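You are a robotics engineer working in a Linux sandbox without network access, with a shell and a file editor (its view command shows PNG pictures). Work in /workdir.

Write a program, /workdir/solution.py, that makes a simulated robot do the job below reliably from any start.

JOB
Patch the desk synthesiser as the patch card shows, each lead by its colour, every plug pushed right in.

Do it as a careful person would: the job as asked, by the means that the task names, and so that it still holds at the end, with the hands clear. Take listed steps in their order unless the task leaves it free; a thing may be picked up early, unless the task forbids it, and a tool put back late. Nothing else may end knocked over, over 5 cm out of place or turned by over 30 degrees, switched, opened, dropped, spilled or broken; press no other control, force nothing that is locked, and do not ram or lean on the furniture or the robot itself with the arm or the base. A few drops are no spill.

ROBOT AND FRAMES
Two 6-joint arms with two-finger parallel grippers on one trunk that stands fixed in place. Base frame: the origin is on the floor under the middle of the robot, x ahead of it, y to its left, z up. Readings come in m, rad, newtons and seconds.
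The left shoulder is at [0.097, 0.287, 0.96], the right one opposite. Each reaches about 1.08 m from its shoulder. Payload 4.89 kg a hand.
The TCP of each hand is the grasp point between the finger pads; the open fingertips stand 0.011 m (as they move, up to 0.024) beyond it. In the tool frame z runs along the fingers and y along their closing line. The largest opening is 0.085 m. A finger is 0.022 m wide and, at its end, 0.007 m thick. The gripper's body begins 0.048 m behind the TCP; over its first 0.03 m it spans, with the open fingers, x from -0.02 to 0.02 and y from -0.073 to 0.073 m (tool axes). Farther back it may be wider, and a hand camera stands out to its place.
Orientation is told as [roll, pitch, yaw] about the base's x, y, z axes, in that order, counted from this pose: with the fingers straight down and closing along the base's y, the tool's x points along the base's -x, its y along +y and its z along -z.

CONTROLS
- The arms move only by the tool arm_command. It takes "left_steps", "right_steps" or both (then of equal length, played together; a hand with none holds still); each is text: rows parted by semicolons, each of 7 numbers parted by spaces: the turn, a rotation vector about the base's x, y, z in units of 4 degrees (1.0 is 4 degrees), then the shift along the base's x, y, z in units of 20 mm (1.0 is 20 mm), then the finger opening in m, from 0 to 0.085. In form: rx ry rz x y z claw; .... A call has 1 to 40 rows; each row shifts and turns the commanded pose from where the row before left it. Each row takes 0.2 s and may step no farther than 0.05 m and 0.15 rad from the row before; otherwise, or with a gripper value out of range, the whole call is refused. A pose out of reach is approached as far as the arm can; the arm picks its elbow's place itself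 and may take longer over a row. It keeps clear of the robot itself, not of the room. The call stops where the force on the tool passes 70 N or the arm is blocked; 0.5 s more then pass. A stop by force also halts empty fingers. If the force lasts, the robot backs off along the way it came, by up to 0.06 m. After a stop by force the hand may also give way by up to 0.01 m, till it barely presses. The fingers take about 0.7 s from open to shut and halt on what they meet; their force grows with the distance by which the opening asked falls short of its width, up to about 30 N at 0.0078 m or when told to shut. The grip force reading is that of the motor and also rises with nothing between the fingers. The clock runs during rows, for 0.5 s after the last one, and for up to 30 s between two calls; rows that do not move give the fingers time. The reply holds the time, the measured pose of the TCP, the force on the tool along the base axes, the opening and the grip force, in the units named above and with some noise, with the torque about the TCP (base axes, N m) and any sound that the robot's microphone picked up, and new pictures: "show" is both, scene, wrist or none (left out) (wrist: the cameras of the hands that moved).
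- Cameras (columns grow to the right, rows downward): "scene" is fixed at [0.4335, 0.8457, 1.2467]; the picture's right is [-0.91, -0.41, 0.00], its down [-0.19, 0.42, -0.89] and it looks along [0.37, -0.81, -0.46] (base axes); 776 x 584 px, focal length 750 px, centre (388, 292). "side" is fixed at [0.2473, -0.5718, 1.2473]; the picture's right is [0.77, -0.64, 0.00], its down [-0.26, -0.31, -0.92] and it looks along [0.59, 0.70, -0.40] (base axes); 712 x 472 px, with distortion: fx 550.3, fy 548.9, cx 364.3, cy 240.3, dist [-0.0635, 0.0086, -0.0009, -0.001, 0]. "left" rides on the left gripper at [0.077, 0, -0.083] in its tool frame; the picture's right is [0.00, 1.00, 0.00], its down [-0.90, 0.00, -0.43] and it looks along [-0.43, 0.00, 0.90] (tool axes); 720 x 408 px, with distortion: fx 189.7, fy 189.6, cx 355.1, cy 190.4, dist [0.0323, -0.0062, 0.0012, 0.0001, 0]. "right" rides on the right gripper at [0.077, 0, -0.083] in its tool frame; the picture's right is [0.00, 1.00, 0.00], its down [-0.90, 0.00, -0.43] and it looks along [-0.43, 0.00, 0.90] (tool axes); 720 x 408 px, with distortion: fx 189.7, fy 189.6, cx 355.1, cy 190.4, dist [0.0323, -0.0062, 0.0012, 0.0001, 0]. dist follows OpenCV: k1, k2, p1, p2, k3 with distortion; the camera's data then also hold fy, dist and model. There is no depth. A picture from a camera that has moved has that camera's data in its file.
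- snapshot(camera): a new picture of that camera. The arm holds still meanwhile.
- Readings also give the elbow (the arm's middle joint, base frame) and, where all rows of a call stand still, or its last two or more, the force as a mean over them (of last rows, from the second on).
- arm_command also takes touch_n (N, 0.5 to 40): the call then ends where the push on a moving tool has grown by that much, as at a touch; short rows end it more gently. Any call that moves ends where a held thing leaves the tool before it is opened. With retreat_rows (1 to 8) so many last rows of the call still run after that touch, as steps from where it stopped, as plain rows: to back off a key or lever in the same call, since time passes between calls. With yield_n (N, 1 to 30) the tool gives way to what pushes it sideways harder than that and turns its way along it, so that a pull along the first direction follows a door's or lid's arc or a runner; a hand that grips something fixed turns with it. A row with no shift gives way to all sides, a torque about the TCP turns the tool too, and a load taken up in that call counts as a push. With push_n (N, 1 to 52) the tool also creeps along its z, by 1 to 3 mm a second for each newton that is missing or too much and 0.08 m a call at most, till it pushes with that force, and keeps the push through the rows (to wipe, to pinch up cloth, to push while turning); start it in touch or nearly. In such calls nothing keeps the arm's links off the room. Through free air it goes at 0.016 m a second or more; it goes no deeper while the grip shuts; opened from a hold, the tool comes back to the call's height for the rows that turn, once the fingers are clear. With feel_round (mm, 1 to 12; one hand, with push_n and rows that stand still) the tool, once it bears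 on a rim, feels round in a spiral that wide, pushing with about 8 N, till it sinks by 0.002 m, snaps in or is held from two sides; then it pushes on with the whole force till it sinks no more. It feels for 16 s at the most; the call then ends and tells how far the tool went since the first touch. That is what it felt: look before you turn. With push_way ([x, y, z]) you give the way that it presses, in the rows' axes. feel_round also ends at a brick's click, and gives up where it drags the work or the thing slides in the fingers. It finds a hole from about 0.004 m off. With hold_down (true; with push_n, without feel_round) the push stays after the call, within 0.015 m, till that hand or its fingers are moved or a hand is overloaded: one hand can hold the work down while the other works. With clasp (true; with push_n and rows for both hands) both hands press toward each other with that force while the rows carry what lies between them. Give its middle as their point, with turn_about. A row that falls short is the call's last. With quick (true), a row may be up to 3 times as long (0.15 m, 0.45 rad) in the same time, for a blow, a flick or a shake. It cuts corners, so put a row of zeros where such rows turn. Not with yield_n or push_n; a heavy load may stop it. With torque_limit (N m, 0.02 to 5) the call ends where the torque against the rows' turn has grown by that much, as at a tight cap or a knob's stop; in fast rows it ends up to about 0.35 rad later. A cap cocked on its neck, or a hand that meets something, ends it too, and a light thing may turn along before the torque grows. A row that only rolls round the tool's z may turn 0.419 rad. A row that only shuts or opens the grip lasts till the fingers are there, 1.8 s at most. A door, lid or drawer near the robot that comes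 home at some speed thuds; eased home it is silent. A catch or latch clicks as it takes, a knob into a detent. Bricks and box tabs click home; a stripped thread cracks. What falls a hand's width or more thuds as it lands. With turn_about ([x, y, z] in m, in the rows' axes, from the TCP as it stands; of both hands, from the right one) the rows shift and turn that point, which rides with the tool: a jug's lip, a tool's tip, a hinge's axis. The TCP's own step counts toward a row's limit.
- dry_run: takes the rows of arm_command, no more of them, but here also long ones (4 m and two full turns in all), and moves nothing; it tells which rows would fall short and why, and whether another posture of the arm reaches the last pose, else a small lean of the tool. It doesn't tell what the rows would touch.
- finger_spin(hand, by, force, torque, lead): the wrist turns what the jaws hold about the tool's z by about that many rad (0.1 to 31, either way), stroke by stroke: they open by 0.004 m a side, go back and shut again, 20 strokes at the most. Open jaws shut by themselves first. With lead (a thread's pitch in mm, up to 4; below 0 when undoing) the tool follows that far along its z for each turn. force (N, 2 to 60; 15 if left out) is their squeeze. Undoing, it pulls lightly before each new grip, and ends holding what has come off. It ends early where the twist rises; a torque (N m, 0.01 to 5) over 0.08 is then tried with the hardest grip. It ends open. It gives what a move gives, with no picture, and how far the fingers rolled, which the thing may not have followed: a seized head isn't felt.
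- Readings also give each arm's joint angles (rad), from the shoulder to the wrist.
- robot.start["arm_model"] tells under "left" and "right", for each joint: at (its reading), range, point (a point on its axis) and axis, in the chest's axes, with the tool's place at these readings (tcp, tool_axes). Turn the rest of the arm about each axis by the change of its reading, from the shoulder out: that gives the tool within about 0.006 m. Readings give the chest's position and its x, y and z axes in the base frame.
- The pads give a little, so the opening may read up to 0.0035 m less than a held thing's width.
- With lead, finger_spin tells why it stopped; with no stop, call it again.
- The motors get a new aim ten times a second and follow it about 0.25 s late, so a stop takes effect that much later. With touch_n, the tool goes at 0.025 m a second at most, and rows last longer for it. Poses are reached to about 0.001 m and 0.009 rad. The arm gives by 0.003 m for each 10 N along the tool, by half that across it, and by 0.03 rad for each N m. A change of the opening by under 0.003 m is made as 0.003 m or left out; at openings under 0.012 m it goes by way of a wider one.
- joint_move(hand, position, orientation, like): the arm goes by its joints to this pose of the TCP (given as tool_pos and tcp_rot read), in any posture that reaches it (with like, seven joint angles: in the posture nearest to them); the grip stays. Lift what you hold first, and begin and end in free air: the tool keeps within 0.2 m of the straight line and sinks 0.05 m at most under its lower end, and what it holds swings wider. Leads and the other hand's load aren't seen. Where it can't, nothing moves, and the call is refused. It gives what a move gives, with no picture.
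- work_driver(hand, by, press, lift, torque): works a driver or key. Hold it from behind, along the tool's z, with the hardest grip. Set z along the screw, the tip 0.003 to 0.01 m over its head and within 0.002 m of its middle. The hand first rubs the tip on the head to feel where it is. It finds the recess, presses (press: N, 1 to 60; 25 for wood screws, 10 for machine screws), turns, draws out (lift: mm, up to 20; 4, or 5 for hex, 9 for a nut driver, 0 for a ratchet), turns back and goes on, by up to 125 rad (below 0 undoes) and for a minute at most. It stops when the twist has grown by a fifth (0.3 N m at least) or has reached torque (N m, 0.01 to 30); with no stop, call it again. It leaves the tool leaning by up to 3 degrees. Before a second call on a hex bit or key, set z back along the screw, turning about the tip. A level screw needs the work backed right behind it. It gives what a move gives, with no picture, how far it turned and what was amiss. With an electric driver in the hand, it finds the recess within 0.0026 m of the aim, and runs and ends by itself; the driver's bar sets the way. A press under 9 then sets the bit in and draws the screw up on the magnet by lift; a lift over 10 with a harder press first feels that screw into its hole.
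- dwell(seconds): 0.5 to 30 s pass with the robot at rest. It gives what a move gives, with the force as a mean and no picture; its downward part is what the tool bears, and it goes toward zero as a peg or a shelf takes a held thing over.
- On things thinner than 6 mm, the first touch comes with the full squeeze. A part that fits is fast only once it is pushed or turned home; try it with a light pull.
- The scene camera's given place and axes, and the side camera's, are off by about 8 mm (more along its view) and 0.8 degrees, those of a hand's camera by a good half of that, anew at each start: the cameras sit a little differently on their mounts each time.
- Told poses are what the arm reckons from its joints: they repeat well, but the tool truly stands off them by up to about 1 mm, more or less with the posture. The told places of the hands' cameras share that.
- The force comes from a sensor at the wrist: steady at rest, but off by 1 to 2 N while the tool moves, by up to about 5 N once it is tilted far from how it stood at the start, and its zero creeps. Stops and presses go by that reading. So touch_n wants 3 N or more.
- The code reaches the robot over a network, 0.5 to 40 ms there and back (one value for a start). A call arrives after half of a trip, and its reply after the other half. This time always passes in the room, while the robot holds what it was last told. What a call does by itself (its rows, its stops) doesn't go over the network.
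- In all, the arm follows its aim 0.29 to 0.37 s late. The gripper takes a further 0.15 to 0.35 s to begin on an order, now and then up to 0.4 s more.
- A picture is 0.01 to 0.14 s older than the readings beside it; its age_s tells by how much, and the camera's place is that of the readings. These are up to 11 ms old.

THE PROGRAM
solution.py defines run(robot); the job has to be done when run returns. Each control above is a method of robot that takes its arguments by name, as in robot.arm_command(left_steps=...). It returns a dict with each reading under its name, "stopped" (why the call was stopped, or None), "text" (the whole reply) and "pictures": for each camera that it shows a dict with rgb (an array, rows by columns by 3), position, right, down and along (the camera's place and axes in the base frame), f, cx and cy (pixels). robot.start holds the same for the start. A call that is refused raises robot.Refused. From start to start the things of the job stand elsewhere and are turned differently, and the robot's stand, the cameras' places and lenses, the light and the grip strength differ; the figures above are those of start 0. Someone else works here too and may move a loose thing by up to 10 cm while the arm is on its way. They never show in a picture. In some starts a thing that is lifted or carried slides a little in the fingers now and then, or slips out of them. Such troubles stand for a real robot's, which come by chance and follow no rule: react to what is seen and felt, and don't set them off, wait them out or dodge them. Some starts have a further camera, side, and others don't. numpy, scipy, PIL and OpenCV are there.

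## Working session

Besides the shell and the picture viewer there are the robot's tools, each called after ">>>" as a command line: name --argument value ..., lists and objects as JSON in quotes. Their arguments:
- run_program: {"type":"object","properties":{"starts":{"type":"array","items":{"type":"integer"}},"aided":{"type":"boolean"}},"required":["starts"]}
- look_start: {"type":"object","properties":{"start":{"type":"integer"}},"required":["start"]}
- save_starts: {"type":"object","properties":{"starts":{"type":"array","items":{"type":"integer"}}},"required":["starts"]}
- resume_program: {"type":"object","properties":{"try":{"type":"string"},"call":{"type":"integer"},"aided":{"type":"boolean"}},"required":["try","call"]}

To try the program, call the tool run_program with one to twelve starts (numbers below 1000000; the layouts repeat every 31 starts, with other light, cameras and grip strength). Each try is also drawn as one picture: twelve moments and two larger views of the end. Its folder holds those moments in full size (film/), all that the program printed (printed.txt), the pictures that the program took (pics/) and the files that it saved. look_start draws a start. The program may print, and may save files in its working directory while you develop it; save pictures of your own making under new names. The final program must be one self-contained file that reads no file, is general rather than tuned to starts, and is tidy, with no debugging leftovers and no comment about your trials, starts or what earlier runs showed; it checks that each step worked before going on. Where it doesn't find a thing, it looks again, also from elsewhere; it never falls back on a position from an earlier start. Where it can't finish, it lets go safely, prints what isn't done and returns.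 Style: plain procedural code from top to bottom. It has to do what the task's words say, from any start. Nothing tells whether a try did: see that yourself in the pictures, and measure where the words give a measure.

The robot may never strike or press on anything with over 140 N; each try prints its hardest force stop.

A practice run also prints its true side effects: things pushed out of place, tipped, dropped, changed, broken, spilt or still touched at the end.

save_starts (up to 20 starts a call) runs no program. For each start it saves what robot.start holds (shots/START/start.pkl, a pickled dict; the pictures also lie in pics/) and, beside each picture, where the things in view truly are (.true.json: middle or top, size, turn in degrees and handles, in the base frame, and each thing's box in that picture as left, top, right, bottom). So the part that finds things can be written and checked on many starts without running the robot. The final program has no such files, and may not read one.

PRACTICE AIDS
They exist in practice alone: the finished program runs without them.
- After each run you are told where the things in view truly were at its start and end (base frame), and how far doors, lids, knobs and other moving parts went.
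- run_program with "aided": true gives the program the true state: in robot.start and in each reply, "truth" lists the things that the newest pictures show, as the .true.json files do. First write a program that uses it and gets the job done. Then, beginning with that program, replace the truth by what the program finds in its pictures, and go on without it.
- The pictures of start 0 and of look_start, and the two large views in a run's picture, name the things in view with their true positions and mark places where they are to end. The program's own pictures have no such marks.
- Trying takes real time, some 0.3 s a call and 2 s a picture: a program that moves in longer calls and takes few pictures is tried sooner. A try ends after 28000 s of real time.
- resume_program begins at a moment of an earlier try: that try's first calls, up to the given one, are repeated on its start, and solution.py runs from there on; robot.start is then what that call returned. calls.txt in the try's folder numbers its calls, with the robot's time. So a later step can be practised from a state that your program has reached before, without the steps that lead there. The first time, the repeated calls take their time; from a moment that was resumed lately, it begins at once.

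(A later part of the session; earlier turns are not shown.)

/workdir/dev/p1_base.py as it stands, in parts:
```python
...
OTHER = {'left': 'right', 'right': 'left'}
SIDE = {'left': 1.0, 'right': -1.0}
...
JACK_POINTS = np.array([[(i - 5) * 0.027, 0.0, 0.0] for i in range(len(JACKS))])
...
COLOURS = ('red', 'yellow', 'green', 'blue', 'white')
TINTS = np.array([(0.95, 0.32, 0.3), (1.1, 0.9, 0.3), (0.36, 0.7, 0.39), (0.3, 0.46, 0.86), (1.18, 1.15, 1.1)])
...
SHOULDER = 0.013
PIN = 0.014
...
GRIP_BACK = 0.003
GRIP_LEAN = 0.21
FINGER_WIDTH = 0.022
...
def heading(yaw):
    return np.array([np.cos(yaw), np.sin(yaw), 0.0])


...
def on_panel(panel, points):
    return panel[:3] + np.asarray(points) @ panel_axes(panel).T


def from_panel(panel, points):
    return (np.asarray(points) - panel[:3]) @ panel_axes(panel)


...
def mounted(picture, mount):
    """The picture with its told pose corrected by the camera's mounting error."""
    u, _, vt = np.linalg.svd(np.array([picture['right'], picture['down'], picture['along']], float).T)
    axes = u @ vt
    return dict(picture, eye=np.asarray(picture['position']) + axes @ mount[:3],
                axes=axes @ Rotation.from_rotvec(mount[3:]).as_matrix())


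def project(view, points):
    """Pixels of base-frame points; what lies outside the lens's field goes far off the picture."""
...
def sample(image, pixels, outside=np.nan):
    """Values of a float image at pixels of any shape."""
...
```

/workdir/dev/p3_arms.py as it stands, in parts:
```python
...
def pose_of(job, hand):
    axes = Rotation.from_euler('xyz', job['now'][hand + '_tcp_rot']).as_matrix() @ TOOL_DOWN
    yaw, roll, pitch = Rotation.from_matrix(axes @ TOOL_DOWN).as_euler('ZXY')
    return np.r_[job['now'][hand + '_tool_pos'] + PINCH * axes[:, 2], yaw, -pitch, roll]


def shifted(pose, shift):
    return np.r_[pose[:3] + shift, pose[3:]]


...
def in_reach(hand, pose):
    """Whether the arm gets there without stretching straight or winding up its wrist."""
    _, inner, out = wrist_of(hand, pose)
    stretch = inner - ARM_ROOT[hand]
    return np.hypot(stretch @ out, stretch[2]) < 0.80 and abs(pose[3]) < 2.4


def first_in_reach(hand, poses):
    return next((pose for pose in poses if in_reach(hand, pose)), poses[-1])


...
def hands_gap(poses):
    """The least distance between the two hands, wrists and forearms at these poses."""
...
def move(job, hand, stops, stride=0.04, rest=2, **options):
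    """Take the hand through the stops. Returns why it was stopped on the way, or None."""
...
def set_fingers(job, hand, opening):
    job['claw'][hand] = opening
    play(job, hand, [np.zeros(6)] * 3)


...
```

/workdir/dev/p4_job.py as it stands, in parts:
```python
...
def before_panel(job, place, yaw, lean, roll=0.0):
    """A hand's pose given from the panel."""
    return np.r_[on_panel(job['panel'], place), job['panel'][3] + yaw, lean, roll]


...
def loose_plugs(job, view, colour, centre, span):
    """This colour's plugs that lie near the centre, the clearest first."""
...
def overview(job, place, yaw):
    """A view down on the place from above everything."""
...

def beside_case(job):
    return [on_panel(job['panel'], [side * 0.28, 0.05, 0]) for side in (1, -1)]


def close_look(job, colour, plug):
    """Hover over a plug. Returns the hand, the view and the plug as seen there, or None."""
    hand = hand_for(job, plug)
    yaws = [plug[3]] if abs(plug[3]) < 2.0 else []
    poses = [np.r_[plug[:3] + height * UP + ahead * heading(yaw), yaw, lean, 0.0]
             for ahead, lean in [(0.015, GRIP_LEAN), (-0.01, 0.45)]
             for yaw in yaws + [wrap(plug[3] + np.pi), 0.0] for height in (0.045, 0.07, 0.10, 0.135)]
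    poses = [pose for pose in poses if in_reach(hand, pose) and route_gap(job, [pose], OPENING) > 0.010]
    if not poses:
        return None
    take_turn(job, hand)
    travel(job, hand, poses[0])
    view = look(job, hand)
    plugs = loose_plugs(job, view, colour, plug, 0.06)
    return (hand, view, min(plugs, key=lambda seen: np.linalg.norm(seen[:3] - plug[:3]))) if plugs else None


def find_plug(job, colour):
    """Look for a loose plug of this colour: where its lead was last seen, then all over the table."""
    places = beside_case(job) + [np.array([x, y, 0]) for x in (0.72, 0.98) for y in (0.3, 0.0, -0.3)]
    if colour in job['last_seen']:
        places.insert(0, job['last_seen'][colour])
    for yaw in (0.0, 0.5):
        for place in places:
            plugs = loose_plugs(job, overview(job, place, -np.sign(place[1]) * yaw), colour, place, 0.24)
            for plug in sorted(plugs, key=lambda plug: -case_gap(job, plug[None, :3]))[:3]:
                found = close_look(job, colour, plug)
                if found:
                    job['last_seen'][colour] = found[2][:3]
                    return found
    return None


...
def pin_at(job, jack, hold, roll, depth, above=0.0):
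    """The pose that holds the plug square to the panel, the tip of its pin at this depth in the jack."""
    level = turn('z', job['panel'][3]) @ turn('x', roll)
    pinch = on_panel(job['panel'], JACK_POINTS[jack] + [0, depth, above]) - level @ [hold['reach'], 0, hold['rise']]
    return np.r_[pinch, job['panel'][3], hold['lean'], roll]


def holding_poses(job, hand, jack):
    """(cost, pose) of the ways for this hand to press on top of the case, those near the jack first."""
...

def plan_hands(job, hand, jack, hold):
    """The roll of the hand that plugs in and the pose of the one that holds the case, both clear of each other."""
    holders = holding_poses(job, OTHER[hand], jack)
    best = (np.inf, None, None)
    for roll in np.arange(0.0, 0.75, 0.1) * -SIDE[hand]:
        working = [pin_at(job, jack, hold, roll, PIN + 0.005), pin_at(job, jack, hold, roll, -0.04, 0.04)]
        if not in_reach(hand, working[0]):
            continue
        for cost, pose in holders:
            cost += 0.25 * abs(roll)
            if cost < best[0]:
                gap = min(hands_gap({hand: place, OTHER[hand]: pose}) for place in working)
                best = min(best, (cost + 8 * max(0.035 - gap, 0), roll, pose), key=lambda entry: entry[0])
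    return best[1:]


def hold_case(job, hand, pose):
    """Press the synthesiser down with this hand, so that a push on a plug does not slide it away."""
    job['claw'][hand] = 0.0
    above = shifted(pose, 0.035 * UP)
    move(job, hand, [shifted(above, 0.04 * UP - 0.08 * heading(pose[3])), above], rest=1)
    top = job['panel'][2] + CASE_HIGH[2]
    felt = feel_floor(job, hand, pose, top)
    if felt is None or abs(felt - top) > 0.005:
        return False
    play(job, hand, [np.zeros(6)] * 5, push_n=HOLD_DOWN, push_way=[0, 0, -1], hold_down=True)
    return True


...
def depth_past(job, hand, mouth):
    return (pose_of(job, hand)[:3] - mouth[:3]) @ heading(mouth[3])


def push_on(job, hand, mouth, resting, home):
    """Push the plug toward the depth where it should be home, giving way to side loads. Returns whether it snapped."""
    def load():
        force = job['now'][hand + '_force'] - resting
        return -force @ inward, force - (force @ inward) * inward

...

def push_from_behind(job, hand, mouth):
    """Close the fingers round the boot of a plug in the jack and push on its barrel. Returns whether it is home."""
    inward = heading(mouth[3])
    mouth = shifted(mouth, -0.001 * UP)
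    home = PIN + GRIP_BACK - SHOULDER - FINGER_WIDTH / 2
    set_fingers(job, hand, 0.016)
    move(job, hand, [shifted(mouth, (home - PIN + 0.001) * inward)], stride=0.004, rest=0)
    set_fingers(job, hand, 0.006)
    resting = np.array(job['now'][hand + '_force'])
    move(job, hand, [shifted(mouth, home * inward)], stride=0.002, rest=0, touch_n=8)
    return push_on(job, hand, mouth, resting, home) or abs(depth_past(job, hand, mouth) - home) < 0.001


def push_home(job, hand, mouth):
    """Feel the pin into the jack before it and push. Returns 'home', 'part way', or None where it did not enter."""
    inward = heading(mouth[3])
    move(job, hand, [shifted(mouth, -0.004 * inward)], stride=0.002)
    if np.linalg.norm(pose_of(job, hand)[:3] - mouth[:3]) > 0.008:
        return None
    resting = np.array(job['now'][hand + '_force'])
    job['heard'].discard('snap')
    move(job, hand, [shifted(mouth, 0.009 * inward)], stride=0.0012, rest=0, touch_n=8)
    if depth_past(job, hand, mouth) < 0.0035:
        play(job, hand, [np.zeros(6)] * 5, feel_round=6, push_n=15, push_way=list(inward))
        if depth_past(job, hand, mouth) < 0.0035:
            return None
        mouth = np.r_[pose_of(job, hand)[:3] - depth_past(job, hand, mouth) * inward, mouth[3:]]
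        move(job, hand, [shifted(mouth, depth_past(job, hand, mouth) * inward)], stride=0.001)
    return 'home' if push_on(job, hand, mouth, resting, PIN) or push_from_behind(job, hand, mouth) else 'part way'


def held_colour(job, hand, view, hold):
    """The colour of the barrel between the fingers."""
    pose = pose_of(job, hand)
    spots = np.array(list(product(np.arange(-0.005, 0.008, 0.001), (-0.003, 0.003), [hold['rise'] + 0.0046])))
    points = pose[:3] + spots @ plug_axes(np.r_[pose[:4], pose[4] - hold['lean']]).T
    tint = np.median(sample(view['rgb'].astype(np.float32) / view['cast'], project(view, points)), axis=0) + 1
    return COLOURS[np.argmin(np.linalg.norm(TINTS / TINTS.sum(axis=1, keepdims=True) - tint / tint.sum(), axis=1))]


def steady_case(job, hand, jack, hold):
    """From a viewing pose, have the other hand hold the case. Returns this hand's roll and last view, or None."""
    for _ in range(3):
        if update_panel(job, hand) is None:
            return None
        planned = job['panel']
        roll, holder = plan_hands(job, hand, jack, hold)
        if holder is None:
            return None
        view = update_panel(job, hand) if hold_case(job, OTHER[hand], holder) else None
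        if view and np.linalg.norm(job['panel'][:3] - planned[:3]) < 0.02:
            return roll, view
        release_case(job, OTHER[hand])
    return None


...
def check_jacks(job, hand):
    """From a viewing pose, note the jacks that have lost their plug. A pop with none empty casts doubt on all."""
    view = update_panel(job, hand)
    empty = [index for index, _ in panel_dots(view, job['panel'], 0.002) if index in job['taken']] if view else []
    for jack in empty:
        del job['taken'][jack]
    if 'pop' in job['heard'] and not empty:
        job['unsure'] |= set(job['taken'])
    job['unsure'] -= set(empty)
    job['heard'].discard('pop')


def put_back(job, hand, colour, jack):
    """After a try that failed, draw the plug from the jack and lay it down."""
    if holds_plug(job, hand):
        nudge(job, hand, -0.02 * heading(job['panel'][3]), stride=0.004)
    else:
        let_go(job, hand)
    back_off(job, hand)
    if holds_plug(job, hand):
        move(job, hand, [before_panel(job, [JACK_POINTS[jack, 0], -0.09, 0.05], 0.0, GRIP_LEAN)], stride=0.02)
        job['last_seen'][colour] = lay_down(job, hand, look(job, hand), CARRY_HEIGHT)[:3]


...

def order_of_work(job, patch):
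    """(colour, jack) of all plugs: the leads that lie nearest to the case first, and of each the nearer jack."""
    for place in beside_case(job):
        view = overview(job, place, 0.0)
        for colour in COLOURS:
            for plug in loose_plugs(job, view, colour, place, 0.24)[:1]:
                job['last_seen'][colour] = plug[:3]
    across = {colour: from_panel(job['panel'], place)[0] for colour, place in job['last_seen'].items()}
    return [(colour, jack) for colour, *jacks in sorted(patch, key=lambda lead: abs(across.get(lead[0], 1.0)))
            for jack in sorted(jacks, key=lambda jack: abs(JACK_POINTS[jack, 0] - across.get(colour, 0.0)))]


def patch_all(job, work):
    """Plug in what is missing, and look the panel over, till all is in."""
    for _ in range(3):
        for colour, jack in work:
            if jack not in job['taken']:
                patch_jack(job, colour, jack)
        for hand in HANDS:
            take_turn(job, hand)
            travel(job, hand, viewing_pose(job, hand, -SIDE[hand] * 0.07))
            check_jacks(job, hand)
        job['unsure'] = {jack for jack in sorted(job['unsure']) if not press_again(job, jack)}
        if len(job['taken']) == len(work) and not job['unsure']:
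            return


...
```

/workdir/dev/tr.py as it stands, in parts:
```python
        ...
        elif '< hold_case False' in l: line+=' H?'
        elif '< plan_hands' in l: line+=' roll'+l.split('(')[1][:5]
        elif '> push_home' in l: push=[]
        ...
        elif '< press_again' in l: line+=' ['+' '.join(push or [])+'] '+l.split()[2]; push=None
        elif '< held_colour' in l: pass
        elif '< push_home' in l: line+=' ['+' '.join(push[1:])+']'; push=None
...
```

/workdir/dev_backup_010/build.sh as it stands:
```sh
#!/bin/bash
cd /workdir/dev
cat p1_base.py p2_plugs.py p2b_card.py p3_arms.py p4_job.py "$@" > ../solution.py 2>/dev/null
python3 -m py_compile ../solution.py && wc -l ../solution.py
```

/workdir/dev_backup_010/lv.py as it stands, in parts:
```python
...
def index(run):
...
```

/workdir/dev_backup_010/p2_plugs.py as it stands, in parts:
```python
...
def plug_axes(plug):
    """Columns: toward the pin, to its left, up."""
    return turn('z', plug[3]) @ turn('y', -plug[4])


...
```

View /workdir/view/a.png

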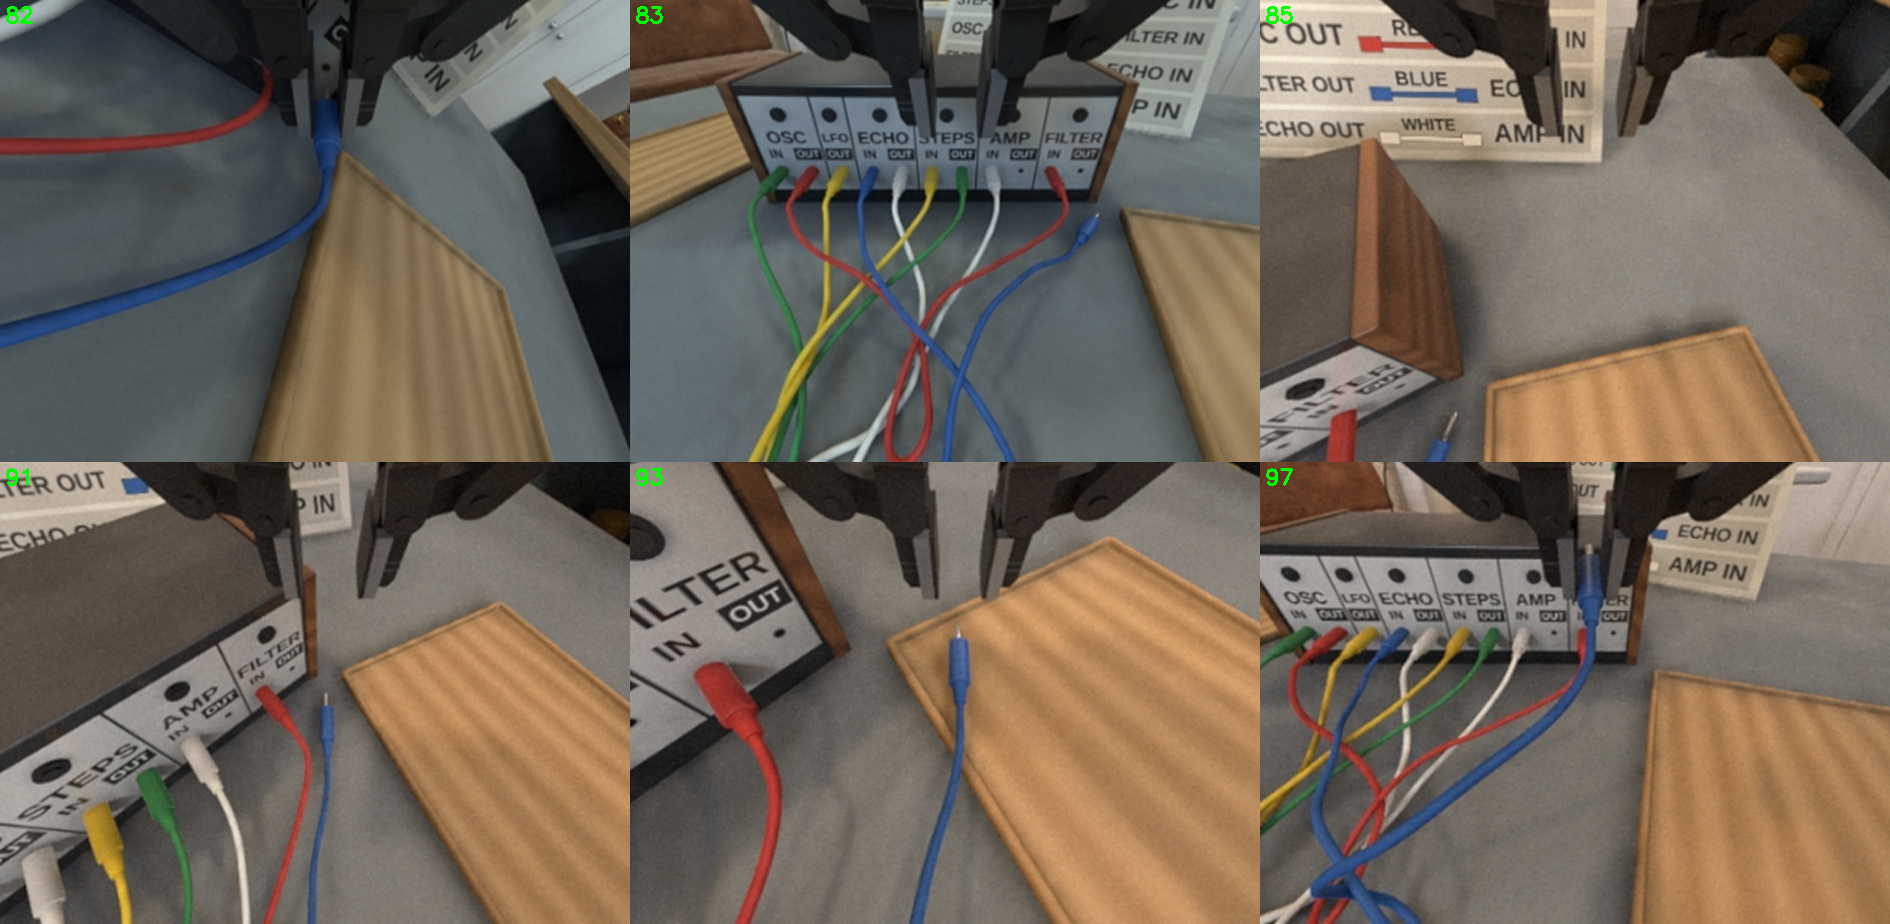

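```bash
cd /workdir/dev && python3 - <<'E'
s=open('p4_job.py').read()
old=s[s.index("def beside_case(job):"):s.index("def close_look(")]
s=s.replace(old,'''def search_places(job):
    """Places that cover the table round the synthesiser, those beside it first."""
    return [job['panel'][:3] + [ahead, side * aside, 0.0]
            for ahead, aside in [(0.06, 0.30), (-0.11, 0.12), (-0.10, 0.34), (0.18, 0.30)] for side in (-1, 1)]


''')
old=s[s.index("    places = beside_case(job) +"):s.index("    for yaw in (0.0, 0.5):")]
s=s.replace(old,'''    places = search_places(job)
    if colour in job['last_seen']:
        last = job['last_seen'][colour]
        places = [last] + sorted(places, key=lambda place: np.linalg.norm(place - last))
''')
old=s[s.index("def plan_hands("):s.index("def hold_case(")]
s=s.replace(old,'''def plan_hands(job, hand, jack, hold):
    """The roll of the hand that plugs in and the pose of the one that holds the case, or None where none fit."""
    holders = holding_poses(job, OTHER[hand], jack)
    most_roll = 0.35 if jack - int(SIDE[hand]) in job['taken'] else 0.65
    best = (np.inf, None)
    for roll in np.arange(0.0, most_roll, 0.1) * -SIDE[hand]:
        working = [pin_at(job, jack, hold, roll, PIN + 0.005), pin_at(job, jack, hold, roll, -0.04, 0.04)]
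        for cost, pose in holders if in_reach(hand, working[0]) else []:
            cost += 0.25 * abs(roll)
            if cost < best[0]:
                gap = min(hands_gap({hand: place, OTHER[hand]: pose}) for place in working)
                cost += 8 * max(0.035 - gap, 0)
                if gap > 0.025 and cost < best[0]:
                    best = (cost, (roll, pose))
    return best[1]


''')
s=s.replace('''        roll, holder = plan_hands(job, hand, jack, hold)
        if holder is None:
            return None
''','''        plan = plan_hands(job, hand, jack, hold)
        if not plan:
            return None
        roll, holder = plan
''')
old=s[s.index("def held_colour("):s.index("def steady_case(")]
s=s.replace(old,'''def held_colour(job, hand, view, hold):
    """The colour of the plug between the fingers, judged where it is least paled by reflections."""
    pose = pose_of(job, hand)
    spots = np.array(list(product(np.arange(-0.018, 0.008, 0.001), (-0.0015, 0.0015), [hold['rise'] + 0.003])))
    points = pose[:3] + spots @ plug_axes(np.r_[pose[:4], pose[4] - hold['lean']]).T
    tints = sample(view['rgb'].astype(np.float32) / view['cast'], project(view, points)) + 1
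    tints /= tints.sum(axis=1, keepdims=True)
    tint = np.median(tints[np.argsort(tints.std(axis=1))[len(tints) // 2:]], axis=0)
    return COLOURS[np.argmin(np.linalg.norm(TINTS / TINTS.sum(axis=1, keepdims=True) - tint, axis=1))]


''')
old=s[s.index("def push_from_behind("):s.index("def push_home(")]
s=s.replace(old,'''def push_from_behind(job, hand, mouth):
    """Close the fingers round the boot of a plug in the jack and push on its barrel. Returns whether it is home."""
    inward = heading(mouth[3])
    home = PIN + GRIP_BACK - SHOULDER - FINGER_WIDTH / 2
    set_fingers(job, hand, 0.016)
    move(job, hand, [shifted(mouth, (home - PIN + 0.001) * inward)], stride=0.004, rest=0)
    set_fingers(job, hand, 0.006)
    resting = np.array(job['now'][hand + '_force'])
    if move(job, hand, [shifted(mouth, (home + 0.006) * inward)], stride=0.002, rest=0, touch_n=20):
        if abs(depth_past(job, hand, mouth) - home) < 0.002:
            return True
    return push_on(job, hand, mouth, resting, home)


''')
s=s.replace('''    for jack in empty:
        del job['taken'][jack]
''','''    for jack in empty:
        job['last_seen'][job['taken'].pop(jack)] = on_panel(job['panel'], JACK_POINTS[jack] - [0, 0.06, 0])
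''')
s=s.replace('''        move(job, hand, [before_panel(job, [JACK_POINTS[jack, 0], -0.09, 0.05], 0.0, GRIP_LEAN)], stride=0.02)
''','''        poses = [before_panel(job, [JACK_POINTS[jack, 0], -back, 0.05], 0.0, GRIP_LEAN) for back in (0.09, 0.12, 0.15)]
        move(job, hand, [first_in_reach(hand, poses)], stride=0.02)
''')
old=s[s.index("def order_of_work("):s.index("def patch_all(")]
s=s.replace(old,'''def order_of_work(job, patch):
    """(colour, jack) of all plugs: on each side the inner leads first, and of each lead the nearer jack."""
    def rank(lead):
        own = across.get(lead[0])
        return (sum(0 < other / own < 1 for other in across.values()), abs(own)) if own else (len(patch), 0.0)

    for place in search_places(job):
        unseen = [colour for colour, _, _ in patch if colour not in job['last_seen']]
        view = overview(job, place, 0.0) if unseen else None
        for colour in unseen:
            for plug in loose_plugs(job, view, colour, place, 0.24)[:1]:
                job['last_seen'][colour] = plug[:3]
    across = {colour: from_panel(job['panel'], place)[0] for colour, place in job['last_seen'].items()}
    return [(colour, jack) for colour, *jacks in sorted(patch, key=rank)
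            for jack in sorted(jacks, key=lambda jack: abs(JACK_POINTS[jack, 0] - across.get(colour, 0.0)))]


''')
open('p4_job.py','w').write(s)
s=open('tr.py').read()
s=s.replace("elif '< plan_hands' in l: line+=' roll'+l.split('(')[1][:5]","elif '< plan_hands' in l: line+=' roll'+(l.split('(')[1][:5] if '(' in l else 'NONE')")
s=s.replace("elif '< held_colour' in l: pass","elif '< held_colour' in l: line+='' if line.startswith(l.split()[2]) else ' COLOUR:'+l.split()[2]")
open('tr.py','w').write(s)
E
cat > h4.py <<'E'
exec(open("lv.py").read())
hold={'reach':0.030,'rise':-0.0008,'lean':0.21}
for run in sys.argv[1:]:
  n=len(glob.glob(f'/workdir/runs/{run}/v*.pkl')); idx={i:nm for i,nm,_ in index(run)}; out=[]
  for i in range(n):
    e=load(run,i)
    if e['tag'].endswith('plug_in/update_panel'):
        job=dict(e['job'],now=e['now']); h=e['hand']
        v=mounted(e['pic'],job['mounts'][h]); v['cast']=job['casts'][h]
        c=held_colour(job,h,v,hold); out.append('.' if c==idx[i][0] else f'{i}:{idx[i][0]}>{c}')
  print(run,''.join(out))
E
python3 h4.py 010_start0 012_start47 012_start54; ./build.sh log_tail.py
```

```text
010_start0 ....................
012_start47 ....................
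012_start54 ........................
1332 ../solution.py
```

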